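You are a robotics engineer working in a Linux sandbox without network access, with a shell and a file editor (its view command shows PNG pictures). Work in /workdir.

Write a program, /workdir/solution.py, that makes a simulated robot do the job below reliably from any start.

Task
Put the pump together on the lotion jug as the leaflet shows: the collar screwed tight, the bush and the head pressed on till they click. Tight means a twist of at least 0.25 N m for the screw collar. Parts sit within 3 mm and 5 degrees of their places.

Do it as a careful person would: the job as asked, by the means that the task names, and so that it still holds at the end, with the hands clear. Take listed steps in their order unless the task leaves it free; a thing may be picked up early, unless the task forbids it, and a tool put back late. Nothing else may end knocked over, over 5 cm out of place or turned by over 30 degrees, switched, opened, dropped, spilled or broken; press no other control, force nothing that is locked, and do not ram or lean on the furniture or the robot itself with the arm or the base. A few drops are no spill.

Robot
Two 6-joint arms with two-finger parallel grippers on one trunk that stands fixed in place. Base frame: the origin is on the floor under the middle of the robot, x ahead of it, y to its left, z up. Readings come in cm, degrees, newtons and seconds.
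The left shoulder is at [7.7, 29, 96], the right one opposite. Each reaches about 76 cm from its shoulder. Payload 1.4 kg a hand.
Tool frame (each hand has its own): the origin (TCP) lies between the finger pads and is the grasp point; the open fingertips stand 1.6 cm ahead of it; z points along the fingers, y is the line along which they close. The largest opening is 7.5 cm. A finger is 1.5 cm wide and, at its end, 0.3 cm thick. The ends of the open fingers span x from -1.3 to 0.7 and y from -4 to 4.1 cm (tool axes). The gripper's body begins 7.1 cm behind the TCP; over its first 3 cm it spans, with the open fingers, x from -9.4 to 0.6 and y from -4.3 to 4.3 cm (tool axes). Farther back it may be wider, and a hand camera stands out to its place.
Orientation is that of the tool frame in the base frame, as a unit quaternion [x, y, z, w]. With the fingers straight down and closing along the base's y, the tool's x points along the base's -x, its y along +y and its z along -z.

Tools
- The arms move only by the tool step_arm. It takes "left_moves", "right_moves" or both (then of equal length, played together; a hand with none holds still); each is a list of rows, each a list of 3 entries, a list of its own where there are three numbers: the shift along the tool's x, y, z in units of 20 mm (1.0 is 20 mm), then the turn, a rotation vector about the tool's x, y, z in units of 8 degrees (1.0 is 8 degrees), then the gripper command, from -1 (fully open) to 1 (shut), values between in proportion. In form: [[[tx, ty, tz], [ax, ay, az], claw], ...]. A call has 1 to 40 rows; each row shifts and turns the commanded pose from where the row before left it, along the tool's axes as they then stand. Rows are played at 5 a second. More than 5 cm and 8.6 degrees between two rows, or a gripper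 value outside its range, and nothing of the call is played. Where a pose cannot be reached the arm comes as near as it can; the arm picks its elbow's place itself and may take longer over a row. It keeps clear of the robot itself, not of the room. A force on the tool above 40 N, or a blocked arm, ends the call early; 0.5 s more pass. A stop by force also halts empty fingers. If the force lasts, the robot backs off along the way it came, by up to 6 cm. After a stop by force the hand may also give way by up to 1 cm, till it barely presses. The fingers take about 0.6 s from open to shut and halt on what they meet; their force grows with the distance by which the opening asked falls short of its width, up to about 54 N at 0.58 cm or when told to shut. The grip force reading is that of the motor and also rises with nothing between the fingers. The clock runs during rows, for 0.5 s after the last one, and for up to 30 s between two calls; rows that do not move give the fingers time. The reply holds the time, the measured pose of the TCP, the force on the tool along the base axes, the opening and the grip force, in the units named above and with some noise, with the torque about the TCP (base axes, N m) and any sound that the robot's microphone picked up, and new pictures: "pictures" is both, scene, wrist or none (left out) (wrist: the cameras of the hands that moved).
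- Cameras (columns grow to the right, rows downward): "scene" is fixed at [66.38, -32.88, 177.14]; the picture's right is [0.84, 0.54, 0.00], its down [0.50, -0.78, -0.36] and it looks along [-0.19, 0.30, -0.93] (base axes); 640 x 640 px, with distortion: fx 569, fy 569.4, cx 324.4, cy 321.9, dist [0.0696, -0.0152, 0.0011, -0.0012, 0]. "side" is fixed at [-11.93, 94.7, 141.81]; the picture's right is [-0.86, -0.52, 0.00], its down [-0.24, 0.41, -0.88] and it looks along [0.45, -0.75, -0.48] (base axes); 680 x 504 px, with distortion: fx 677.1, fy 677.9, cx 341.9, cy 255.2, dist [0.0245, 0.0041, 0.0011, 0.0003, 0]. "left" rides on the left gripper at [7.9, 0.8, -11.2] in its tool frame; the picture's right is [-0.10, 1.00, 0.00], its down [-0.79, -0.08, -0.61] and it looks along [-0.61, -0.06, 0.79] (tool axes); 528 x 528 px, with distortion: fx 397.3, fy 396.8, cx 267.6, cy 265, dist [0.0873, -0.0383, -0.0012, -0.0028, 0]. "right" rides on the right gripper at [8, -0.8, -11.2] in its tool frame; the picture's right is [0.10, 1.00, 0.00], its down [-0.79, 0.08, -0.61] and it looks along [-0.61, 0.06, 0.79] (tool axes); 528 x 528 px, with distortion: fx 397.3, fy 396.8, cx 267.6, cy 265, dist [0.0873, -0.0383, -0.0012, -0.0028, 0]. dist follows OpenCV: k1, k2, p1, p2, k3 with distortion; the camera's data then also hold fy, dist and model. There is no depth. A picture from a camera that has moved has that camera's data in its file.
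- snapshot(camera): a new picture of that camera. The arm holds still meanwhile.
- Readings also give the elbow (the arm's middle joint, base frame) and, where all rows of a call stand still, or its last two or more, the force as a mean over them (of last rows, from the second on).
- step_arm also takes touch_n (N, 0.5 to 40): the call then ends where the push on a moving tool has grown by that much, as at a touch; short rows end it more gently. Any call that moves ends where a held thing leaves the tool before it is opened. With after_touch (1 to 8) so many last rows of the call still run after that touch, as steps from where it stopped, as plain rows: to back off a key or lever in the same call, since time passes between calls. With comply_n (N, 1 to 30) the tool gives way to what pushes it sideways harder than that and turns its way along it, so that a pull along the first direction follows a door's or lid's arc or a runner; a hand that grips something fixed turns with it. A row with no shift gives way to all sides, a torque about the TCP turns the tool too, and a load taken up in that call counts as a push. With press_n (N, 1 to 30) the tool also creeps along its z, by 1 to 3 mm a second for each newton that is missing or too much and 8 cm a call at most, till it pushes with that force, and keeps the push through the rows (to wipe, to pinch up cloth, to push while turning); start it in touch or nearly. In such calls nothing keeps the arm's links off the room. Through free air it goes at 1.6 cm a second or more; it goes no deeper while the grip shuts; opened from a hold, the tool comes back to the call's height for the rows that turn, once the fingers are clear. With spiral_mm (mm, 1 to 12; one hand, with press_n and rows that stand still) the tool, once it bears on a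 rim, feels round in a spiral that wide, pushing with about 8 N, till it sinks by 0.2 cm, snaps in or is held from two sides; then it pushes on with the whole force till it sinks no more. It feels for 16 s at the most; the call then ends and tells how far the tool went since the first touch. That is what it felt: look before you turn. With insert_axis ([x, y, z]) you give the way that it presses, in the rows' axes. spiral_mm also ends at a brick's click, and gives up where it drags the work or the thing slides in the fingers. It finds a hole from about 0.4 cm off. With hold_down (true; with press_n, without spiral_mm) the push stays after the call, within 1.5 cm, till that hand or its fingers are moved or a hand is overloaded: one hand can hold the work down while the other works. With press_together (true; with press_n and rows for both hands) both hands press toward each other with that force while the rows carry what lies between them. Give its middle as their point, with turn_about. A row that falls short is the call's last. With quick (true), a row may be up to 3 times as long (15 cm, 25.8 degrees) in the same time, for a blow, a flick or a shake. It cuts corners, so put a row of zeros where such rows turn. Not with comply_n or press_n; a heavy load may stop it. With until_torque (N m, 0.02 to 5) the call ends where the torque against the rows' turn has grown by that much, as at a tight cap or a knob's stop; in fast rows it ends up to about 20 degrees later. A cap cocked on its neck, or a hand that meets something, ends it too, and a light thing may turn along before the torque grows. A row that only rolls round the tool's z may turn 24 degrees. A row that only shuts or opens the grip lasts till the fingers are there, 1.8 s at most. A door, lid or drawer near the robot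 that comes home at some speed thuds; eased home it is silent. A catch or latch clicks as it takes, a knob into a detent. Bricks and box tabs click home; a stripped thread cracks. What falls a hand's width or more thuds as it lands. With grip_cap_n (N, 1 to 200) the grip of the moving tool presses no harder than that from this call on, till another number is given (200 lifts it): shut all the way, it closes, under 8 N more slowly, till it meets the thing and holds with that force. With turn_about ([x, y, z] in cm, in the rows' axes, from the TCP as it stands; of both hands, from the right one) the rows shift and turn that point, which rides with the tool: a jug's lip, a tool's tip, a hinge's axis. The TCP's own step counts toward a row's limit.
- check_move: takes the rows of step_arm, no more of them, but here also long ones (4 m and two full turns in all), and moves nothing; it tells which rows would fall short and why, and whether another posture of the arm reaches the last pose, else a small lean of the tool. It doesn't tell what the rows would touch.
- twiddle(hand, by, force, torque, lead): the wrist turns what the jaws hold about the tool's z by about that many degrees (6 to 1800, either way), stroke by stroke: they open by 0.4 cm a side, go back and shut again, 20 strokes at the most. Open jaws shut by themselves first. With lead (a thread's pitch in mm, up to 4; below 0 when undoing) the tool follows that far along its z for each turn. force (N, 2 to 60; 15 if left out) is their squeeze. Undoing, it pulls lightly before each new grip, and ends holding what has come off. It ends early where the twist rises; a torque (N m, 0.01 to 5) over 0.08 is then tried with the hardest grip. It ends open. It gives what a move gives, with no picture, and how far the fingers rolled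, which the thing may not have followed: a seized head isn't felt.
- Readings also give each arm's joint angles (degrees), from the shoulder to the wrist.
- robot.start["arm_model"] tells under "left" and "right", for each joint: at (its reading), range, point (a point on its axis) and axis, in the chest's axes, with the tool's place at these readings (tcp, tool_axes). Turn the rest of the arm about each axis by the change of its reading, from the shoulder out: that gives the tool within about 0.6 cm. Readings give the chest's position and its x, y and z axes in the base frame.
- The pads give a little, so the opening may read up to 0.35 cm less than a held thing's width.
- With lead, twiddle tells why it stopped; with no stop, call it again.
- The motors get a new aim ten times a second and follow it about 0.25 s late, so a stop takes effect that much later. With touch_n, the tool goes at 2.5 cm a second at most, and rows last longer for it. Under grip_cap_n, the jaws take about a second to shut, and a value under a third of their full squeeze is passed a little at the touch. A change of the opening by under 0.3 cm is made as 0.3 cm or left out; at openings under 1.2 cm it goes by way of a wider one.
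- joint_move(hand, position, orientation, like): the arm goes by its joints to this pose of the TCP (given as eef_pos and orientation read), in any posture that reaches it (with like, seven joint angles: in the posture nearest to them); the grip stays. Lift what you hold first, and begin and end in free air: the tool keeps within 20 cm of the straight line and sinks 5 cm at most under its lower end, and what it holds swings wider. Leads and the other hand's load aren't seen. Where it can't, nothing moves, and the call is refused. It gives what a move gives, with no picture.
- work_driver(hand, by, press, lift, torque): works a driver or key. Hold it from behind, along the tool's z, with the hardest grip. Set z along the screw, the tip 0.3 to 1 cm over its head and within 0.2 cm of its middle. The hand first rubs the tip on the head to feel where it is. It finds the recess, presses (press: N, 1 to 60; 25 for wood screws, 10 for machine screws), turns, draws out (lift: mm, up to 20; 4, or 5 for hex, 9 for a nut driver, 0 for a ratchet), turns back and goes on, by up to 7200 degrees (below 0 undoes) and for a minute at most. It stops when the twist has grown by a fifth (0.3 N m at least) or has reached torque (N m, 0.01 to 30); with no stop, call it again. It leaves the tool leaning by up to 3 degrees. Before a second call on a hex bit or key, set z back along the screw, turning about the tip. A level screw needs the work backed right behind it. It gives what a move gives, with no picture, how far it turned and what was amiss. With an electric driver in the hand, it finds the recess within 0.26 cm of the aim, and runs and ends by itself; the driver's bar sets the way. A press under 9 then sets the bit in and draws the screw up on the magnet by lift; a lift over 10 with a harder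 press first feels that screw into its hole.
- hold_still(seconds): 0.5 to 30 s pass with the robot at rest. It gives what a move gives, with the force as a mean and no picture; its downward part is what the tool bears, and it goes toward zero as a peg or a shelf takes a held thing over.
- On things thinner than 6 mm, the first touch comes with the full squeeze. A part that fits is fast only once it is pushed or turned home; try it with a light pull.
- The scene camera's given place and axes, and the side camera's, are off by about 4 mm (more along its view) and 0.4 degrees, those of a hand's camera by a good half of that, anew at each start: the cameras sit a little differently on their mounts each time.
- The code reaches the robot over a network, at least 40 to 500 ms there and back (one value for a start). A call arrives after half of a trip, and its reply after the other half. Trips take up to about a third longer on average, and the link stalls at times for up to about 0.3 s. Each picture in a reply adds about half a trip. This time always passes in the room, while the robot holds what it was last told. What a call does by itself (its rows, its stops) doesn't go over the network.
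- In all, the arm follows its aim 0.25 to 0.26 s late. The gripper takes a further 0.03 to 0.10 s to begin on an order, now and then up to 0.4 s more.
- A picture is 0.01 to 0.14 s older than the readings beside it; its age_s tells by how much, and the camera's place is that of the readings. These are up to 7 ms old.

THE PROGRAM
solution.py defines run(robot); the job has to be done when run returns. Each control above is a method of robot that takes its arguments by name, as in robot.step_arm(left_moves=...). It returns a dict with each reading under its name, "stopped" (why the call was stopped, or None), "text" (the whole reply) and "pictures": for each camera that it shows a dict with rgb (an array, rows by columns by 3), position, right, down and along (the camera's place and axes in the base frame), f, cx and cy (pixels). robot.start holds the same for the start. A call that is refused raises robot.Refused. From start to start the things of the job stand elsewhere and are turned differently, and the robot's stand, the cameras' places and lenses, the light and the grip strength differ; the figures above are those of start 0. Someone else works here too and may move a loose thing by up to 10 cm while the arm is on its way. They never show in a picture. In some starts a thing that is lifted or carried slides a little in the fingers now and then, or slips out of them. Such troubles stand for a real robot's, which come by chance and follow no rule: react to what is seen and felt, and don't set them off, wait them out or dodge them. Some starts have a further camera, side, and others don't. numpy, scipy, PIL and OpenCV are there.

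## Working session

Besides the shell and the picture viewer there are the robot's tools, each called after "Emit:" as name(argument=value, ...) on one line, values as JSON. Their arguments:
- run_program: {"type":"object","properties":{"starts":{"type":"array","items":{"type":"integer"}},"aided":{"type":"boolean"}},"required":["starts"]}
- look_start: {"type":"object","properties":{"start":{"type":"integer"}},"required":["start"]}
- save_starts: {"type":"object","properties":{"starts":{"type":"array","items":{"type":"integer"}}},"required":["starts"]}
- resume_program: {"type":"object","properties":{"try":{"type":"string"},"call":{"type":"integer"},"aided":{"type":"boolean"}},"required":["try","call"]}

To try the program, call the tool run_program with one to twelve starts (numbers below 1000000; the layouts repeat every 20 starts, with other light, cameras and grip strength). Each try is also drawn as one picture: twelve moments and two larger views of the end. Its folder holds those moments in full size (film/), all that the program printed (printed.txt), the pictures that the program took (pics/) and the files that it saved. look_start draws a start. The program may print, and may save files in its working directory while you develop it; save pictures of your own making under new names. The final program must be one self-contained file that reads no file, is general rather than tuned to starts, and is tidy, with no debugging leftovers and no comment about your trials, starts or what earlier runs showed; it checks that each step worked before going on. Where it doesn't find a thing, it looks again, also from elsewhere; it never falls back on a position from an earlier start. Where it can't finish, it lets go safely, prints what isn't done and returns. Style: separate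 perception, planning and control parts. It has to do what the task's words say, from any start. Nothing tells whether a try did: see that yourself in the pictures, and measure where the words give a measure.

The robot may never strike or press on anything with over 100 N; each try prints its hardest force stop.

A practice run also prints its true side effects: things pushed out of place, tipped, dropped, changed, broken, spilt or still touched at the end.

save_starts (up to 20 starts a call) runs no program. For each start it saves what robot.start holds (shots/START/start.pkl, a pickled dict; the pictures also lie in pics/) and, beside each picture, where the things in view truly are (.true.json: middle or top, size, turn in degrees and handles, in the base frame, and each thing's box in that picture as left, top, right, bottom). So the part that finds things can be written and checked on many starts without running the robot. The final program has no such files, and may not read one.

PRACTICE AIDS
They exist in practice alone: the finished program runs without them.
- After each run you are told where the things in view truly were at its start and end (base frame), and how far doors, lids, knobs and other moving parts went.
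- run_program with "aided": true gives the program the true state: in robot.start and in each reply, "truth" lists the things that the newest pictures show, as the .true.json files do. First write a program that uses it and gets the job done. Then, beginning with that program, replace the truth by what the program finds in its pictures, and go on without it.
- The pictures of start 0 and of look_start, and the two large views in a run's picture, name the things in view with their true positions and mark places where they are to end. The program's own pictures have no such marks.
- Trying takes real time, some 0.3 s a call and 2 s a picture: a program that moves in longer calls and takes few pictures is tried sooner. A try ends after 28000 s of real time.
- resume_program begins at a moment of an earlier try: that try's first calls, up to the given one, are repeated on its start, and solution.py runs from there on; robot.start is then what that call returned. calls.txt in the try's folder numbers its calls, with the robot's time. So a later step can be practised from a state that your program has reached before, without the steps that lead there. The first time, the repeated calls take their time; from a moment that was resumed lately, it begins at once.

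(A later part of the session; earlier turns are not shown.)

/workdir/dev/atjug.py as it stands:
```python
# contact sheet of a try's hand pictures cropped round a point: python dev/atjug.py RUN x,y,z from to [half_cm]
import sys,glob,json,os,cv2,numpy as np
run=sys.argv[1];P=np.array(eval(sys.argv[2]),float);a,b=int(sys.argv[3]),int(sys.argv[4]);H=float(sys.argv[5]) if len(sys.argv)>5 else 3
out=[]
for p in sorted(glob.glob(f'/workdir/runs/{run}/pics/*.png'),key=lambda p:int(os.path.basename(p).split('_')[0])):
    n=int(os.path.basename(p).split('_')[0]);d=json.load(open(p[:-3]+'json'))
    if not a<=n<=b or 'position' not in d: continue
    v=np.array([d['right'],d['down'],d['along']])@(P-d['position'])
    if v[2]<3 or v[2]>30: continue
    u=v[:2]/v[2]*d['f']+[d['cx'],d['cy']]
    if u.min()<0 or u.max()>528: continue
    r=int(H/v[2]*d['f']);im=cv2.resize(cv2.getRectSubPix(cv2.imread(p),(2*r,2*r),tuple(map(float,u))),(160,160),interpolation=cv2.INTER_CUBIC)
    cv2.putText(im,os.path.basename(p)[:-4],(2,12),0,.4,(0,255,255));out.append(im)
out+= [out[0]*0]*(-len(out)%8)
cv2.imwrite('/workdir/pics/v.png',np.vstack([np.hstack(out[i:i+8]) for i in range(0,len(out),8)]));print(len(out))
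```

View /workdir/pics/chk_both.png

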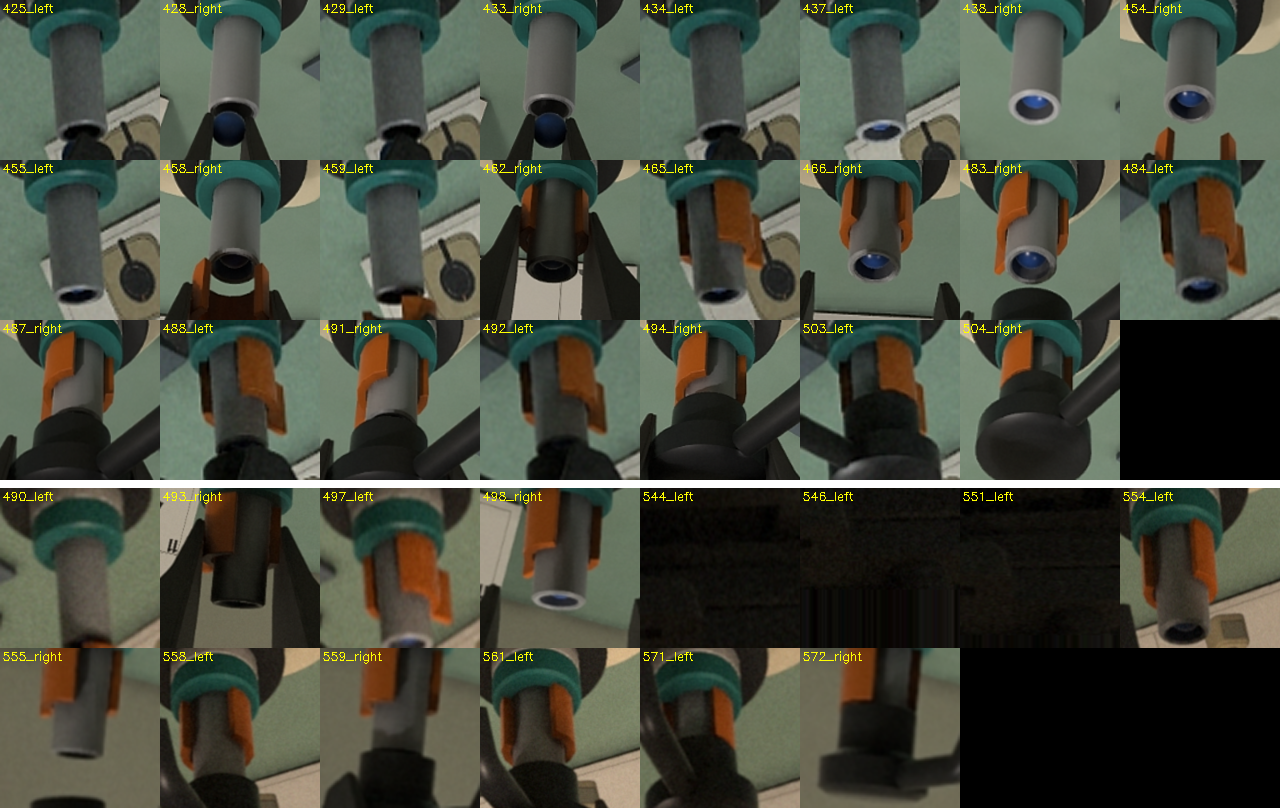

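Emit:
run_program(starts=[612,613,614,615,616,617,618,619,630,631,632,638])

```text
start 612: the program ran to its end; ended at 1072 s after 497 calls; force stops 0; side effects: none; picture: runs/055_start612/film.png
truly, at the start (base frame, cm): neck gasket middle [41.2, 11.5, 75.7], turned -96.0 degrees; pump barrel middle [48.2, 20.6, 76.5], turned 64.0 degrees; steel ball middle [50.0, 14.4, 75.5], turned -95.0 degrees; pump spring middle [62.6, 2.4, 75.2], turned -108.0 degrees; pump piston middle [61.4, 28.0, 78.3], turned 124.0 degrees; blue ball middle [35.8, -43.7, 75.4], turned -63.0 degrees; lock clip middle [52.1, -33.4, 75.8], turned 80.0 degrees; guide bush middle [36.0, -26.5, 75.7], turned -35.0 degrees; screw collar middle [47.6, -24.6, 75.9], turned -170.0 degrees; pump head middle [45.3, -42.2, 76.2], turned 156.0 degrees; lotion jug middle [47.5, -8.0, 80.9], turned -90.0 degrees; jug holder middle [47.5, -8.0, 75.5], turned -90.0 degrees; parts board middle [45.8, -36.5, 75.0], turned -93.0 degrees; parts board middle [48.9, 17.8, 76.1], turned -96.0 degrees
truly, at the end (base frame, cm): neck gasket middle [47.5, -7.9, 86.7], turned -155.0 degrees; pump barrel middle [47.5, -7.9, 82.1], turned -4.0 degrees; steel ball middle [47.5, -7.9, 81.2], turned -59.0 degrees; pump spring middle [47.5, -7.9, 83.4], turned -9.0 degrees; pump piston middle [47.5, -7.9, 89.1], turned 65.0 degrees; blue ball middle [47.6, -7.9, 91.8], turned -1.0 degrees; lock clip middle [48.3, -7.9, 90.2], turned -92.0 degrees; guide bush middle [47.5, -7.9, 88.3], turned -9.0 degrees; screw collar middle [47.5, -8.0, 86.3], turned 21.0 degrees; pump head middle [45.7, -7.8, 92.6], turned -92.0 degrees; parts board middle [45.8, -36.5, 75.0], turned -93.0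 degrees; parts board middle [48.9, 17.8, 76.1], turned -96.0 degrees
spring: the spring does not lie as it seemed to
The pump is together.

start 613: the program ran to its end; ended at 1020 s after 479 calls; force stops 0; side effects: none; picture: runs/055_start613/film.png
truly, at the start (base frame, cm): neck gasket middle [38.0, 32.1, 75.7], turned -108.0 degrees; pump barrel middle [51.3, 23.6, 76.5], turned 126.0 degrees; steel ball middle [46.8, 40.8, 75.5], turned -27.0 degrees; pump spring middle [53.1, 42.4, 77.0], turned -161.0 degrees; pump piston middle [44.4, 28.2, 78.3], turned -38.0 degrees; blue ball middle [53.7, -22.7, 75.4], turned 148.0 degrees; lock clip middle [35.7, -25.9, 75.8], turned -159.0 degrees; guide bush middle [45.3, -12.9, 75.7], turned -34.0 degrees; screw collar middle [54.6, -9.9, 75.8], turned 113.0 degrees; pump head middle [44.5, -20.6, 76.2], turned 59.0 degrees; lotion jug middle [42.5, 7.0, 80.9], turned -90.0 degrees; jug holder middle [42.5, 7.0, 75.5], turned -90.0 degrees; parts board middle [46.8, 36.5, 76.1], turned -108.0 degrees; parts board middle [47.4, -21.8, 75.0], turned -105.0 degrees
truly, at the end (base frame, cm): neck gasket middle [42.5, 7.0, 86.7], turned 122.0 degrees; pump barrel middle [42.5, 7.0, 82.1], turned 28.0 degrees; steel ball middle [42.5, 7.0, 81.2], turned -86.0 degrees; pump spring middle [42.4, 6.9, 83.4], turned 143.0 degrees; pump piston middle [42.5, 7.0, 89.1], turned -70.0 degrees; blue ball middle [42.5, 6.9, 91.8], turned -109.0 degrees; lock clip middle [43.2, 6.9, 90.2], turned -94.0 degrees; guide bush middle [42.5, 7.0, 88.3], turned -18.0 degrees; screw collar middle [42.5, 7.0, 86.3], turned -80.0 degrees; pump head middle [40.7, 7.1, 92.6], turned -94.0 degrees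; parts board middle [46.8, 36.5, 76.1], turned -108.0 degrees; parts board middle [47.4, -21.8, 75.0], turned -105.0 degrees
The pump is together.

start 614: the program ran to its end; ended at 1081 s after 502 calls; force stops 0; side effects: none; picture: runs/055_start614/film.png
truly, at the start (base frame, cm): neck gasket middle [37.3, 23.1, 75.7], turned -89.0 degrees; pump barrel middle [54.9, 31.6, 76.4], turned 128.0 degrees; steel ball middle [51.9, 19.0, 75.5], turned 115.0 degrees; pump spring middle [33.7, 34.5, 77.0], turned 42.0 degrees; pump piston middle [29.1, 13.0, 77.5], turned -168.0 degrees; blue ball middle [37.9, -27.5, 75.4], turned 165.0 degrees; lock clip middle [25.7, -31.2, 75.0], turned -77.0 degrees; guide bush middle [32.7, -21.3, 75.7], turned 140.0 degrees; screw collar middle [51.8, -26.3, 75.9], turned 121.0 degrees; pump head middle [51.6, -35.5, 76.2], turned 35.0 degrees; lotion jug middle [42.5, -3.0, 80.9], turned -90.0 degrees; jug holder middle [42.5, -3.0, 75.5], turned -90.0 degrees; parts board middle [41.4, -30.8, 75.0], turned -99.0 degrees; parts board middle [44.2, 30.2, 76.1], turned -89.0 degrees
truly, at the end (base frame, cm): neck gasket middle [42.5, -3.0, 86.7], turned -44.0 degrees; pump barrel middle [42.4, -3.0, 82.1], turned 178.0 degrees; pump spring middle [42.4, -2.9, 83.4], turned -60.0 degrees; pump piston middle [42.5, -2.9, 89.1], turned 156.0 degrees; blue ball middle [42.5, -2.9, 91.8], turned -158.0 degrees; lock clip middle [43.2, -3.0, 90.2], turned -93.0 degrees; guide bush middle [42.4, -3.0, 88.3], turned 178.0 degrees; screw collar middle [42.5, -3.0, 86.3], turned -38.0 degrees; pump head middle [40.6, -2.8, 92.6], turned -93.0 degrees; parts board middle [41.4, -30.8, 75.0], turned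 -99.0 degrees; parts board middle [44.2, 30.2, 76.1], turned -89.0 degrees
head: the head is not where it was
The pump is together.

start 615: the program ran to its end; ended at 1062 s after 494 calls; force stops 0; side effects: none; picture: runs/055_start615/film.png
truly, at the start (base frame, cm): neck gasket middle [41.7, 18.0, 75.7], turned -94.0 degrees; pump barrel middle [62.6, 29.5, 76.4], turned 122.0 degrees; steel ball middle [59.9, 20.0, 75.5], turned -21.0 degrees; pump spring middle [46.2, 7.2, 76.2], turned -152.0 degrees; pump piston middle [43.3, 28.2, 78.3], turned -73.0 degrees; blue ball middle [51.9, -40.3, 75.4], turned 175.0 degrees; lock clip middle [54.8, -44.7, 75.8], turned 4.0 degrees; guide bush middle [44.0, -23.2, 75.7], turned -1.0 degrees; screw collar middle [56.0, -25.3, 75.9], turned -94.0 degrees; pump head middle [61.5, -45.2, 76.2], turned 18.0 degrees; lotion jug middle [47.5, -8.0, 80.9], turned -90.0 degrees; jug holder middle [47.5, -8.0, 75.5], turned -90.0 degrees; parts board middle [49.1, 24.6, 76.1], turned -94.0 degrees; parts board middle [53.5, -33.9, 75.0], turned -94.0 degrees
truly, at the end (base frame, cm): neck gasket middle [47.6, -7.9, 86.7], turned -148.0 degrees; pump barrel middle [47.5, -8.0, 82.1], turned 11.0 degrees; pump spring middle [47.5, -8.0, 83.4], turned 180.0 degrees; pump piston middle [47.5, -7.9, 89.1], turned -87.0 degrees; blue ball middle [47.6, -7.9, 91.8], turned -139.0 degrees; lock clip middle [48.3, -8.0, 90.2], turned -93.0 degrees; guide bush middle [47.5, -8.0, 88.3], turned 13.0 degrees; screw collar middle [47.5, -8.0, 86.3], turned 96.0 degrees; pump head middle [45.7, -7.8, 92.6], turned -93.0 degrees; parts board middle [53.5, -33.9, 75.0], turned -94.0 degrees;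 parts board middle [49.1, 24.6, 76.1], turned -94.0 degrees
The pump is together.

start 616: the program ran to its end; ended at 1234 s after 490 calls; force stops 0; side effects: none; picture: runs/055_start616/film.png
truly, at the start (base frame, cm): neck gasket middle [35.3, 17.3, 75.7], turned -94.0 degrees; pump barrel middle [53.9, 15.9, 76.4], turned 122.0 degrees; steel ball middle [48.4, 33.9, 75.5], turned 108.0 degrees; pump spring middle [35.8, 31.6, 77.0], turned -80.0 degrees; pump piston middle [61.3, 34.0, 75.1], turned 85.0 degrees; blue ball middle [32.4, -38.4, 75.4], turned -112.0 degrees; lock clip middle [35.9, -27.5, 75.8], turned -15.0 degrees; guide bush middle [45.2, -20.7, 75.7], turned 122.0 degrees; screw collar middle [29.4, -31.3, 75.9], turned -173.0 degrees; pump head middle [58.3, -33.7, 75.4], turned -177.0 degrees; lotion jug middle [42.5, -3.0, 80.9], turned -90.0 degrees; jug holder middle [42.5, -3.0, 75.5], turned -90.0 degrees; parts board middle [42.8, 23.8, 76.1], turned -94.0 degrees; parts board middle [42.5, -32.0, 75.0], turned -90.0 degrees
truly, at the end (base frame, cm): neck gasket middle [42.5, -2.9, 86.7], turned -43.0 degrees; pump barrel middle [42.5, -3.0, 82.1], turned 89.0 degrees; steel ball middle [42.5, -3.0, 81.2], turned 15.0 degrees; pump spring middle [42.4, -3.0, 83.4], turned -130.0 degrees; pump piston middle [42.5, -2.9, 89.1], turned 106.0 degrees; blue ball middle [42.5, -2.9, 91.8], turned -58.0 degrees; lock clip middle [43.2, -3.0, 90.2], turned -94.0 degrees; guide bush middle [42.5, -3.0, 88.3], turned 147.0 degrees; screw collar middle [42.5, -3.0, 86.3], turned -84.0 degrees; pump head middle [40.7, -2.8, 92.6], turned -93.0 degrees; parts board middle [42.5, -32.0, 75.0], turned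 -90.0 degrees; parts board middle [42.8, 23.8, 76.1], turned -94.0 degrees
piston: the piston cannot be made out
collar: the collar does not lie as it seemed to
The pump is together.

start 617: the program ran to its end; ended at 1017 s after 461 calls; force stops 0; side effects: none; picture: runs/055_start617/film.png
truly, at the start (base frame, cm): neck gasket middle [33.1, 25.3, 75.7], turned -100.0 degrees; pump barrel middle [40.0, 33.8, 76.5], turned -18.0 degrees; steel ball middle [53.0, 17.4, 74.7], turned -32.0 degrees; pump spring middle [30.5, 34.4, 77.0], turned -170.0 degrees; pump piston middle [30.1, 39.7, 78.3], turned 9.0 degrees; blue ball middle [32.6, -35.0, 75.4], turned -111.0 degrees; lock clip middle [33.4, -30.9, 75.8], turned 114.0 degrees; guide bush middle [35.0, -12.0, 75.5], turned 31.0 degrees; screw collar middle [49.5, -19.8, 75.9], turned 18.0 degrees; pump head middle [53.7, -31.2, 76.2], turned -109.0 degrees; lotion jug middle [42.5, 2.0, 80.9], turned -90.0 degrees; jug holder middle [42.5, 2.0, 75.5], turned -90.0 degrees; parts board middle [41.2, 31.0, 76.1], turned -100.0 degrees; parts board middle [41.7, -25.9, 75.0], turned -84.0 degrees
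truly, at the end (base frame, cm): neck gasket middle [42.5, 2.0, 86.7], turned 140.0 degrees; pump barrel middle [42.5, 2.0, 82.1], turned -2.0 degrees; steel ball middle [42.5, 2.0, 81.2], turned -97.0 degrees; pump spring middle [42.5, 2.1, 83.4], turned 73.0 degrees; pump piston middle [42.6, 2.1, 89.1], turned -93.0 degrees; blue ball middle [42.6, 2.1, 91.8], turned -51.0 degrees; lock clip middle [43.3, 2.0, 90.2], turned -94.0 degrees; guide bush middle [42.5, 2.0, 88.3], turned 47.0 degrees; screw collar middle [42.5, 2.0, 86.3], turned -142.0 degrees; pump head middle [40.7, 2.1, 92.6], turned -93.0 degrees; parts board middle [41.2, 31.0, 76.1], turned -100.0 degrees; parts board middle [41.7, -25.9, 75.0], turned -84.0 degrees
The pump is together.

start 618: the program ran to its end; ended at 1071 s after 514 calls; force stops 0; side effects: none; picture: runs/055_start618/film.png
truly, at the start (base frame, cm): neck gasket middle [45.4, 5.2, 75.7], turned -93.0 degrees; pump barrel middle [50.9, 29.3, 75.8], turned -53.0 degrees; steel ball middle [62.4, 20.5, 75.5], turned 137.0 degrees; pump spring middle [54.1, 12.7, 77.0], turned 165.0 degrees; pump piston middle [42.4, 19.1, 78.3], turned -91.0 degrees; blue ball middle [52.1, -39.2, 75.4], turned -5.0 degrees; lock clip middle [64.4, -49.0, 75.6], turned 111.0 degrees; guide bush middle [41.8, -31.3, 75.7], turned 89.0 degrees; screw collar middle [49.6, -30.8, 75.9], turned 12.0 degrees; pump head middle [46.5, -42.3, 76.2], turned 153.0 degrees; parts board middle [50.2, -40.8, 75.0], turned -85.0 degrees
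truly, at the end (base frame, cm): neck gasket middle [52.5, -13.0, 86.7], turned -161.0 degrees; pump barrel middle [52.5, -13.0, 82.1], turned 153.0 degrees; steel ball middle [52.5, -13.0, 81.2], turned 113.0 degrees; pump spring middle [52.5, -13.1, 83.4], turned 141.0 degrees; pump piston middle [52.5, -13.0, 89.1], turned -122.0 degrees; blue ball middle [52.5, -13.0, 91.8], turned 23.0 degrees; lock clip middle [53.3, -13.0, 90.2], turned -96.0 degrees; guide bush middle [52.5, -13.0, 88.3], turned 118.0 degrees; screw collar middle [52.5, -13.0, 86.3], turned -158.0 degrees; pump head middle [50.7, -12.9, 92.6], turned -93.0 degrees; parts board middle [50.2, -40.8, 75.0], turned -85.0 degrees
clip: the clip does not lie as it seemed to
clip: the clip does not lie as it seemed to
clip: the clip does not lie as it seemed to
The pump is together.

start 619: the program ran to its end; ended at 1044 s after 506 calls; force stops 0; side effects: none; picture: runs/055_start619/film.png
truly, at the start (base frame, cm): neck gasket middle [44.4, 7.6, 75.7], turned -99.0 degrees; pump barrel middle [60.7, 5.0, 76.5], turned -43.0 degrees; steel ball middle [65.7, 24.8, 74.7], turned 11.0 degrees; pump spring middle [49.3, 12.7, 77.0], turned -65.0 degrees; pump piston middle [44.3, 19.8, 78.3], turned 106.0 degrees; blue ball middle [41.7, -49.2, 75.4], turned 26.0 degrees; lock clip middle [49.3, -46.1, 75.8], turned -100.0 degrees; guide bush middle [63.5, -28.7, 75.7], turned -14.0 degrees; screw collar middle [45.7, -31.4, 75.9], turned 84.0 degrees; pump head middle [60.1, -50.7, 76.2], turned -127.0 degrees; lotion jug middle [52.5, -13.0, 80.9], turned -90.0 degrees; jug holder middle [52.5, -13.0, 75.5], turned -90.0 degrees; parts board middle [51.8,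 -41.0, 75.0], turned -89.0 degrees
truly, at the end (base frame, cm): neck gasket middle [52.5, -12.9, 86.7], turned -155.0 degrees; pump barrel middle [52.5, -12.9, 82.1], turned -20.0 degrees; pump spring middle [52.4, -12.9, 83.4], turned -94.0 degrees; pump piston middle [52.5, -13.0, 89.1], turned 64.0 degrees; blue ball middle [52.4, -13.0, 91.8], turned 99.0 degrees; lock clip middle [53.3, -13.0, 90.2], turned -94.0 degrees; guide bush middle [52.5, -12.9, 88.3], turned 4.0 degrees; screw collar middle [52.5, -13.0, 86.3], turned -87.0 degrees; pump head middle [50.6, -12.8, 92.6], turned -93.0 degrees; parts board middle [51.8, -41.0, 75.0], turned -89.0 degrees
steel ball: the fingers have not come round the steel ball
steel ball: the fingers have not come round the steel ball
The pump is together.

start 630: the program ran to its end; ended at 994 s after 466 calls; force stops 0; side effects: none; picture: runs/055_start630/film.png
truly, at the start (base frame, cm): neck gasket middle [29.5, 18.5, 75.7], turned -100.0 degrees; pump barrel middle [47.0, 18.6, 76.4], turned 60.0 degrees; steel ball middle [40.5, 24.5, 75.5], turned 129.0 degrees; pump spring middle [43.6, 32.9, 77.0], turned 96.0 degrees; pump piston middle [44.6, 10.3, 78.3], turned 119.0 degrees; blue ball middle [34.5, -34.5, 75.4], turned 44.0 degrees; lock clip middle [34.1, -40.5, 75.8], turned -152.0 degrees; guide bush middle [27.1, -30.8, 75.7], turned -11.0 degrees; screw collar middle [30.8, -48.9, 75.9], turned 134.0 degrees; pump head middle [51.0, -42.9, 76.2], turned 136.0 degrees; lotion jug middle [37.5, -8.0, 80.9], turned -90.0 degrees; jug holder middle [37.5, -8.0, 75.5], turned -90.0 degrees; parts board middle [38.2, -36.9, 75.0], turned -86.0 degrees; parts board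 middle [37.6, 24.2, 76.1], turned -100.0 degrees; leaflet middle [69.7, -6.0, 87.3], turned -86.0 degrees
truly, at the end (base frame, cm): neck gasket middle [37.5, -7.9, 86.7], turned -36.0 degrees; pump barrel middle [37.5, -8.0, 82.1], turned 17.0 degrees; steel ball middle [37.5, -8.0, 81.2], turned 17.0 degrees; pump spring middle [37.4, -8.0, 83.4], turned 46.0 degrees; pump piston middle [37.4, -8.0, 89.1], turned 105.0 degrees; blue ball middle [37.4, -8.0, 91.8], turned 89.0 degrees; lock clip middle [38.2, -8.0, 90.2], turned -91.0 degrees; guide bush middle [37.5, -8.0, 88.3], turned -15.0 degrees; screw collar middle [37.5, -8.0, 86.3], turned 24.0 degrees; pump head middle [35.6, -7.9, 92.6], turned -93.0 degrees; parts board middle [38.2, -36.9, 75.0], turned -86.0 degrees; parts board middle [37.6, 24.2, 76.1], turned -100.0 degrees; lotion jug middle [37.5, -8.0, 80.9], turned -93.0 degrees
The pump is together.

start 631: the program ran to its end; ended at 1318 s after 617 calls; force stops 0; side effects: none; picture: runs/055_start631/film.png
truly, at the start (base frame, cm): neck gasket middle [47.3, 19.1, 75.7], turned -85.0 degrees; pump barrel middle [64.9, 14.9, 76.4], turned -143.0 degrees; steel ball middle [53.7, 12.7, 74.7], turned 162.0 degrees; pump spring middle [37.5, 32.3, 75.2], turned -74.0 degrees; pump piston middle [43.7, 32.2, 78.3], turned 109.0 degrees; blue ball middle [62.8, -39.5, 75.4], turned 171.0 degrees; lock clip middle [66.5, -34.4, 75.3], turned -7.0 degrees; guide bush middle [41.8, -17.9, 75.3], turned -86.0 degrees; screw collar middle [38.5, -39.6, 75.7], turned -4.0 degrees; pump head middle [53.1, -37.2, 76.2], turned 19.0 degrees; lotion jug middle [52.5, -3.0, 80.9], turned -90.0 degrees; jug holder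 middle [52.5, -3.0, 75.5], turned -90.0 degrees; parts board middle [53.7, 26.6, 76.1], turned -85.0 degrees; parts board middle [52.5, -32.0, 75.0], turned -90.0 degrees
truly, at the end (base frame, cm): neck gasket middle [52.5, -3.0, 86.7], turned -34.0 degrees; pump barrel middle [52.5, -3.0, 82.1], turned -2.0 degrees; steel ball middle [52.5, -3.0, 81.2], turned -167.0 degrees; pump spring middle [52.4, -2.9, 83.4], turned -121.0 degrees; pump piston middle [52.5, -2.9, 89.1], turned 96.0 degrees; lock clip middle [53.2, -3.0, 90.2], turned -93.0 degrees; guide bush middle [52.5, -3.0, 88.3], turned -141.0 degrees; screw collar middle [52.5, -3.0, 86.3], turned 156.0 degrees; pump head middle [50.6, -2.9, 92.6], turned -93.0 degrees; parts board middle [52.5, -32.0, 75.0], turned -90.0 degrees; parts board middle [53.7, 26.7, 76.1], turned -85.0 degrees
barrel: the fingers did not shut on the barrel
steel ball: the steel ball cannot be made out
steel ball: the steel ball cannot be made out
clip: the clip cannot be made out
clip: the clip does not lie as it seemed to
The pump is together.

start 632: the program ran to its end; ended at 1133 s after 532 calls; force stops 0; side effects: none; picture: runs/055_start632/film.png
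truly, at the start (base frame, cm): neck gasket middle [41.2, 11.5, 75.7], turned -96.0 degrees; pump barrel middle [48.2, 20.6, 76.5], turned 64.0 degrees; steel ball middle [50.0, 14.4, 75.5], turned -95.0 degrees; pump spring middle [62.6, 2.4, 75.2], turned -108.0 degrees; pump piston middle [61.4, 27.9, 78.3], turned 124.0 degrees; blue ball middle [35.8, -43.7, 75.4], turned -63.0 degrees; lock clip middle [52.1, -33.5, 75.8], turned 80.0 degrees; guide bush middle [36.0, -26.5, 75.7], turned -35.0 degrees; screw collar middle [47.6, -24.6, 75.9], turned -170.0 degrees; pump head middle [45.2, -42.2, 76.2], turned 156.0 degrees; lotion jug middle [47.5, -8.0, 80.9], turned -90.0 degrees; jug holder middle [47.5, -8.0, 75.5], turned -90.0 degrees; parts board middle [45.8, -36.5, 75.0], turned -93.0 degrees; parts board middle [48.9, 17.8, 76.1], turned -96.0 degrees
truly, at the end (base frame, cm): neck gasket middle [47.5, -8.0, 86.7], turned -161.0 degrees; pump barrel middle [47.5, -8.0, 82.1], turned -27.0 degrees; pump spring middle [47.6, -8.0, 83.4], turned 3.0 degrees; pump piston middle [47.5, -8.0, 89.1], turned 86.0 degrees; blue ball middle [47.5, -8.0, 91.8], turned -27.0 degrees; lock clip middle [48.3, -8.1, 90.2], turned -94.0 degrees; guide bush middle [47.5, -8.0, 88.3], turned -48.0 degrees; screw collar middle [47.5, -8.0, 86.3], turned 18.0 degrees; pump head middle [45.7, -8.0, 92.6], turned -92.0 degrees; parts board middle [45.8, -36.5, 75.0], turned -93.0 degrees; parts board middle [48.9, 17.8, 76.1], turned -96.0 degrees
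spring: the spring does not lie as it seemed to
bush: stopped in row 8 (right hand): the held thing left the tool; the commanded pose is now the measured one
The pump is together.

start 638: the program ran to its end; ended at 1104 s after 495 calls; force stops 0; side effects: none; picture: runs/055_start638/film.png
truly, at the start (base frame, cm): neck gasket middle [45.4, 5.2, 75.7], turned -93.0 degrees; pump barrel middle [50.9, 29.3, 75.8], turned -53.0 degrees; steel ball middle [62.4, 20.6, 75.5], turned 137.0 degrees; pump spring middle [54.1, 12.7, 77.0], turned 165.0 degrees; pump piston middle [42.4, 19.1, 78.3], turned -91.0 degrees; blue ball middle [52.1, -39.2, 75.4], turned -5.0 degrees; lock clip middle [64.4, -49.0, 75.6], turned 111.0 degrees; guide bush middle [41.9, -31.3, 75.7], turned 89.0 degrees; screw collar middle [49.6, -30.8, 75.9], turned 12.0 degrees; pump head middle [46.6, -42.3, 76.2], turned 153.0 degrees; parts board middle [50.3, -40.8, 75.0], turned -85.0 degrees
truly, at the end (base frame, cm): neck gasket middle [52.5, -12.9, 86.7], turned -173.0 degrees; pump barrel middle [52.5, -13.0, 82.1], turned 153.0 degrees; steel ball middle [52.5, -13.0, 81.2], turned 50.0 degrees; pump spring middle [52.5, -13.0, 83.4], turned 141.0 degrees; pump piston middle [52.5, -13.0, 89.1], turned -128.0 degrees; blue ball middle [52.4, -13.0, 91.8], turned 32.0 degrees; lock clip middle [53.3, -13.0, 90.2], turned -94.0 degrees; guide bush middle [52.5, -13.0, 88.3], turned 116.0 degrees; screw collar middle [52.5, -13.0, 86.3], turned -158.0 degrees; pump head middle [50.7, -12.9, 92.6], turned -93.0 degrees; parts board middle [50.3, -40.8, 75.0], turned -85.0 degrees
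clip: the clip does not lie as it seemed to
The pump is together.
```

```bash
cd /workdir; cmp solution.py solution_final_v12.py && grep -n "#" solution.py | grep -v "# ====" | sed 's/.*# /# /' | cut -c1-110 | head -90; grep -n -i "trial\|earlier run\|start [0-9]\|layout\|debug\|todo" solution.py
```

```text
# Geometry: frames and solids (lengths in cm, angles in radians unless named otherwise)
# Geometry: the pump's parts, the things around them, and the hand
# the spot on the left board where two rails hold the gasket up for the fingers
# Ranges of tint: the logarithms of red over green, of blue over green, and of brightness.
# the directions that can point down while it lies loose
# the thing that centres it
# height of its origin above the jug's rim, once fitted
# height above its seat at which it meets what is fitted already
# heights above its seat at which the fingers may let go, the best first
# (height, width) where the pads may take it, the best first
# height above its seat from which it can only slide home, where it has to be lowered
# "round", "ball", or "keyed" where its front has to face the label
# either end may be up
# N
# height above its seat at which it rests until it is pressed or screwed home
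# where it is to be taken by its wall: how far that is from its axis
# how far off the axis it may come down
# how far outward it is aimed: an arm that meets something gives way outward
# where it is to be pressed home: the opening between the fingertips that press
# (height, radius down to which the fingertips may reach, thickness)
# it is out of sight once fitted
# the cost of fitting it with the holding hand's camera right above it
# how far round from its front or back the fingers are safe to come, in degrees
# the point about which the piston can lean, until the bush is on
# as they show: the very tips are rounded off
# Geometry: the arms
# beyond this the wrist comes too near the shoulder
# beyond this the arm comes too near the trunk
# how far the hand's camera has to keep from the upright through the shoulder
# what spare reach is worth, against a joint's spare travel
# Perception 1: pictures, and fitting a shape's outline to them
# Perception 2: one Kalman filter over the arms' errors, the cameras and all things
# Perception 3: the scene, kept up to date from readings and pictures
# how far away a hand's camera can still make out a part
# the bush has the weaker catch
# Perception 4: finding things whose place is not known
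# Planning: clearance, routes, grasps and viewpoints
# x and z of the spot on the pads
# sine of the angle by which one finger may be above the other
# how far back along the fingers a reach begins
# height over the table at which the hands travel, above any loose part
# the highest cost of a transfer, and the cost of laying a part down between two
# heights from which a part may be let go where the fingers stand out under it
# radius round the forearm's axis and the wrist's joints
# how far the hand may be from each joint
# these need a push, and a level wrist gives way to that
# Control: moving an arm and working its gripper
# places for the left hand; the right hand's are opposite
# N of grip. A hard grip can shoot out a part that it has caught askew.
# how far from its goal a move may end and still be put right on the spot
# N m per radian
# it is there, or something is in the way
# a catch may take before the part is right down
# The job 1: looking
# let go over its seat and nowhere else now, it has gone in
# The job 2: taking, carrying and fitting parts
# along, across
# N. A part that is held is pressed less hard, since it may wrench the stem.
# N m as read, which includes the wrist's friction
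# it stands the piston upright as it goes down
# The job 3: the steps in their order, and what to do when one fails
# lifting it off would draw the piston out with it
# whatever it is, the hands have to end empty and clear
```

```bash
cd /workdir && python - <<'E'
import subprocess,cv2,numpy as np
rows=[]
for run,p,a,b,h in (('055_start614','42.5,-3,87.6',100,150,2.6),('055_start615','47.5,-8,87.6',100,150,2.6),('055_start619','52.5,-13,87.6',115,175,2.6),('055_start632','47.5,-8,87.6',100,150,2.6)):
    print(run,subprocess.run(['python','dev/atjug.py',run,p,str(a),str(b),str(h)],capture_output=True,text=True).stdout.strip())
    im=cv2.imread('pics/v.png');cv2.putText(im,run[-3:],(2,150),0,.7,(0,0,255),2);rows+=[im[:320],np.full((6,im.shape[1],3),255,'u1')]
cv2.imwrite('pics/chk_steel.png',np.vstack(rows))
E
ls runs/055_start631/pics | tail -2; python dev/atjug.py 055_start631 52.5,-3,91.5 600 700 2.8 && cp pics/v.png pics/chk631.png
```

```text
055_start614 16
055_start615 16
055_start619 8
055_start632 8
667_right.json
667_right.png
16
```

View /workdir/pics/chk_steel.png

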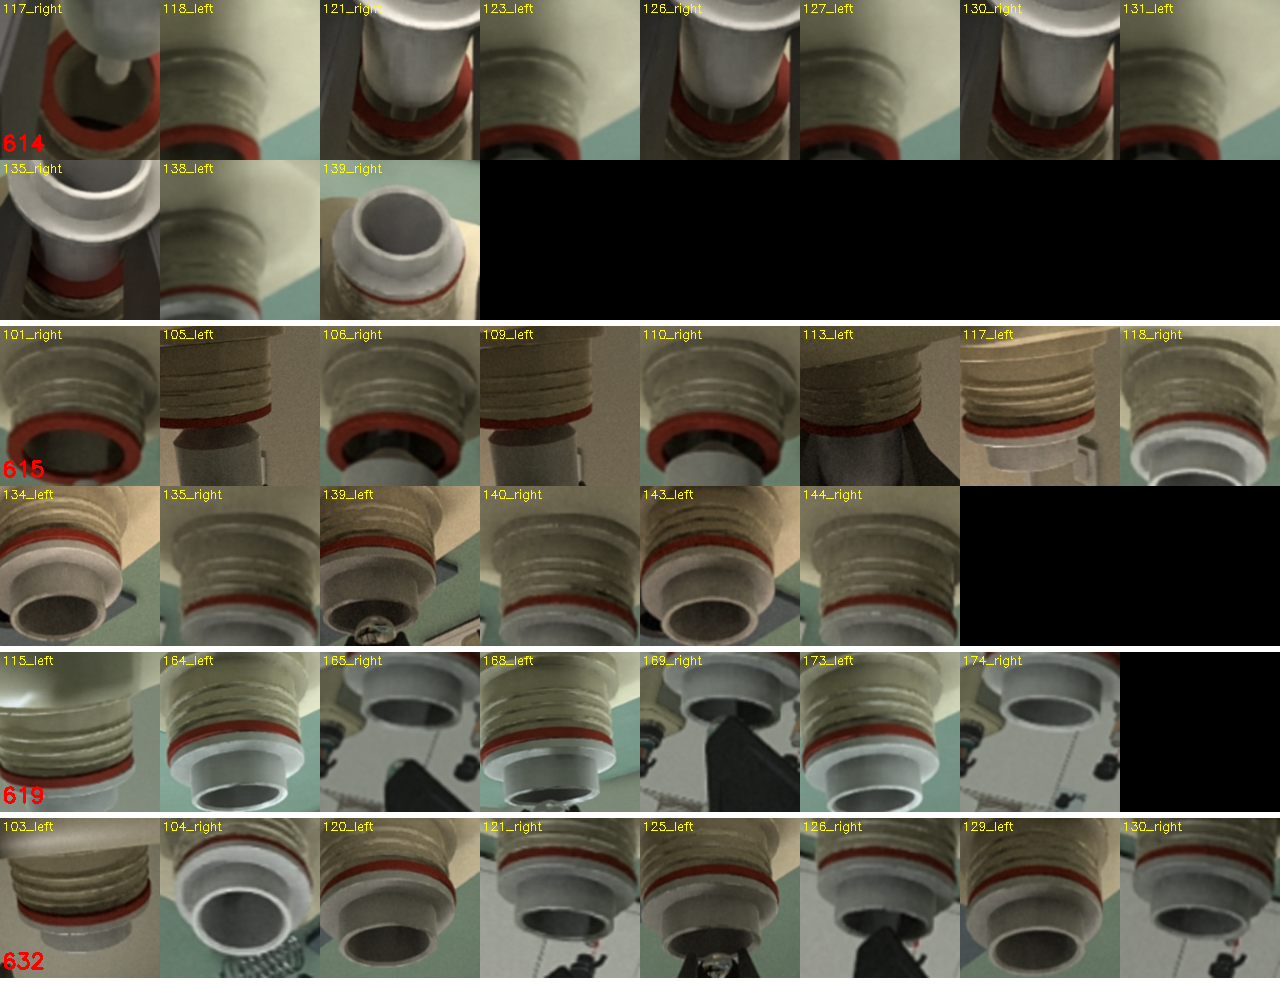

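View /workdir/pics/chk631.png

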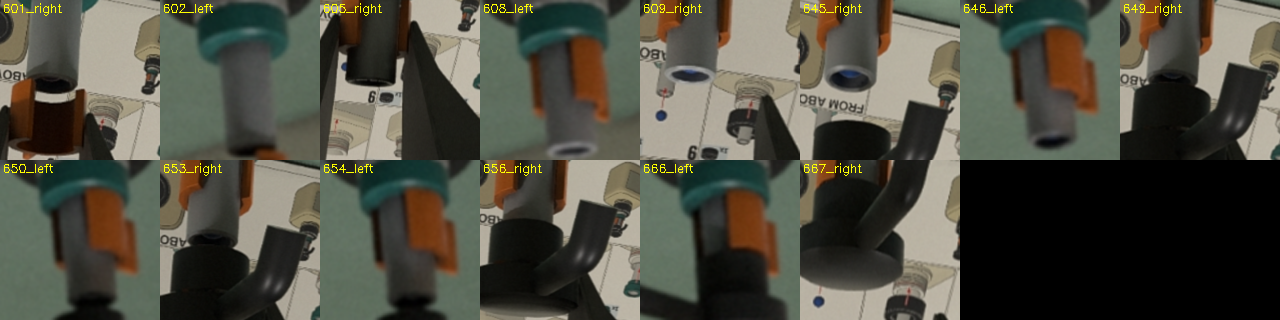

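```bash
cd /workdir && python dev/atjug.py 055_start614 42.5,-3,88.4 150 172 2.8 && cp pics/v.png pics/chk614.png; grep -c "left the tool" runs/05[45]*/printed.txt | grep -v ":0"; cmp solution.py runs/055_start638/solution.py && cmp solution.py solution_final_v12.py && echo same
```

```text
8
runs/054_start604/printed.txt:1
runs/054_start605/printed.txt:1
runs/054_start611/printed.txt:1
runs/055_start632/printed.txt:1
same
```

View /workdir/pics/chk614.png

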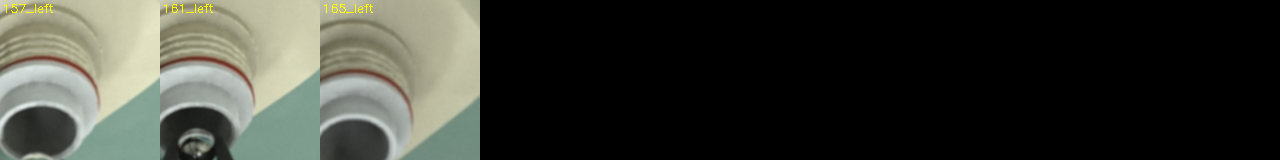

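View /workdir/runs/055_start632/film.png

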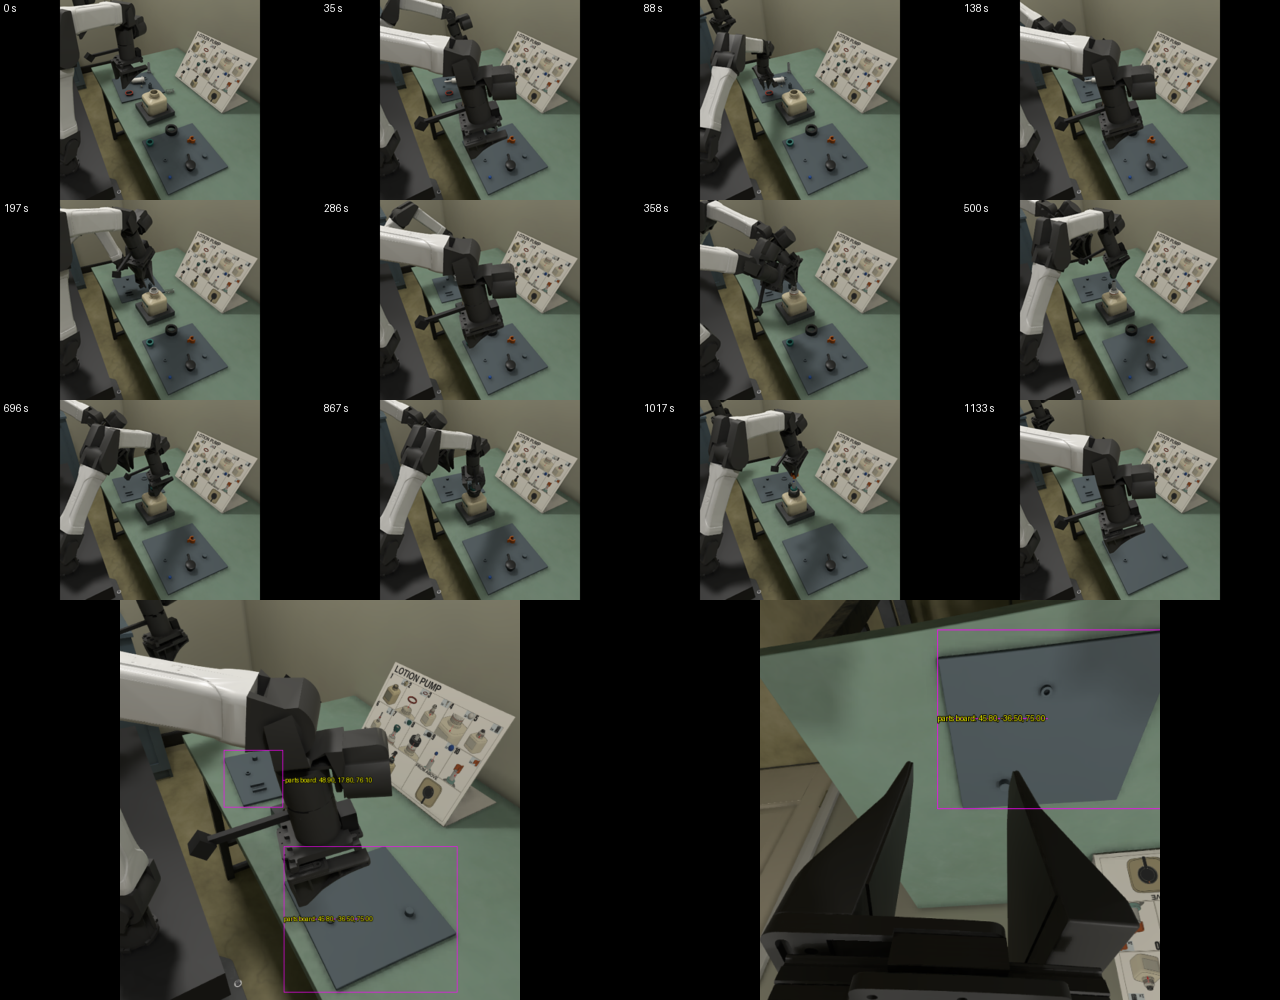

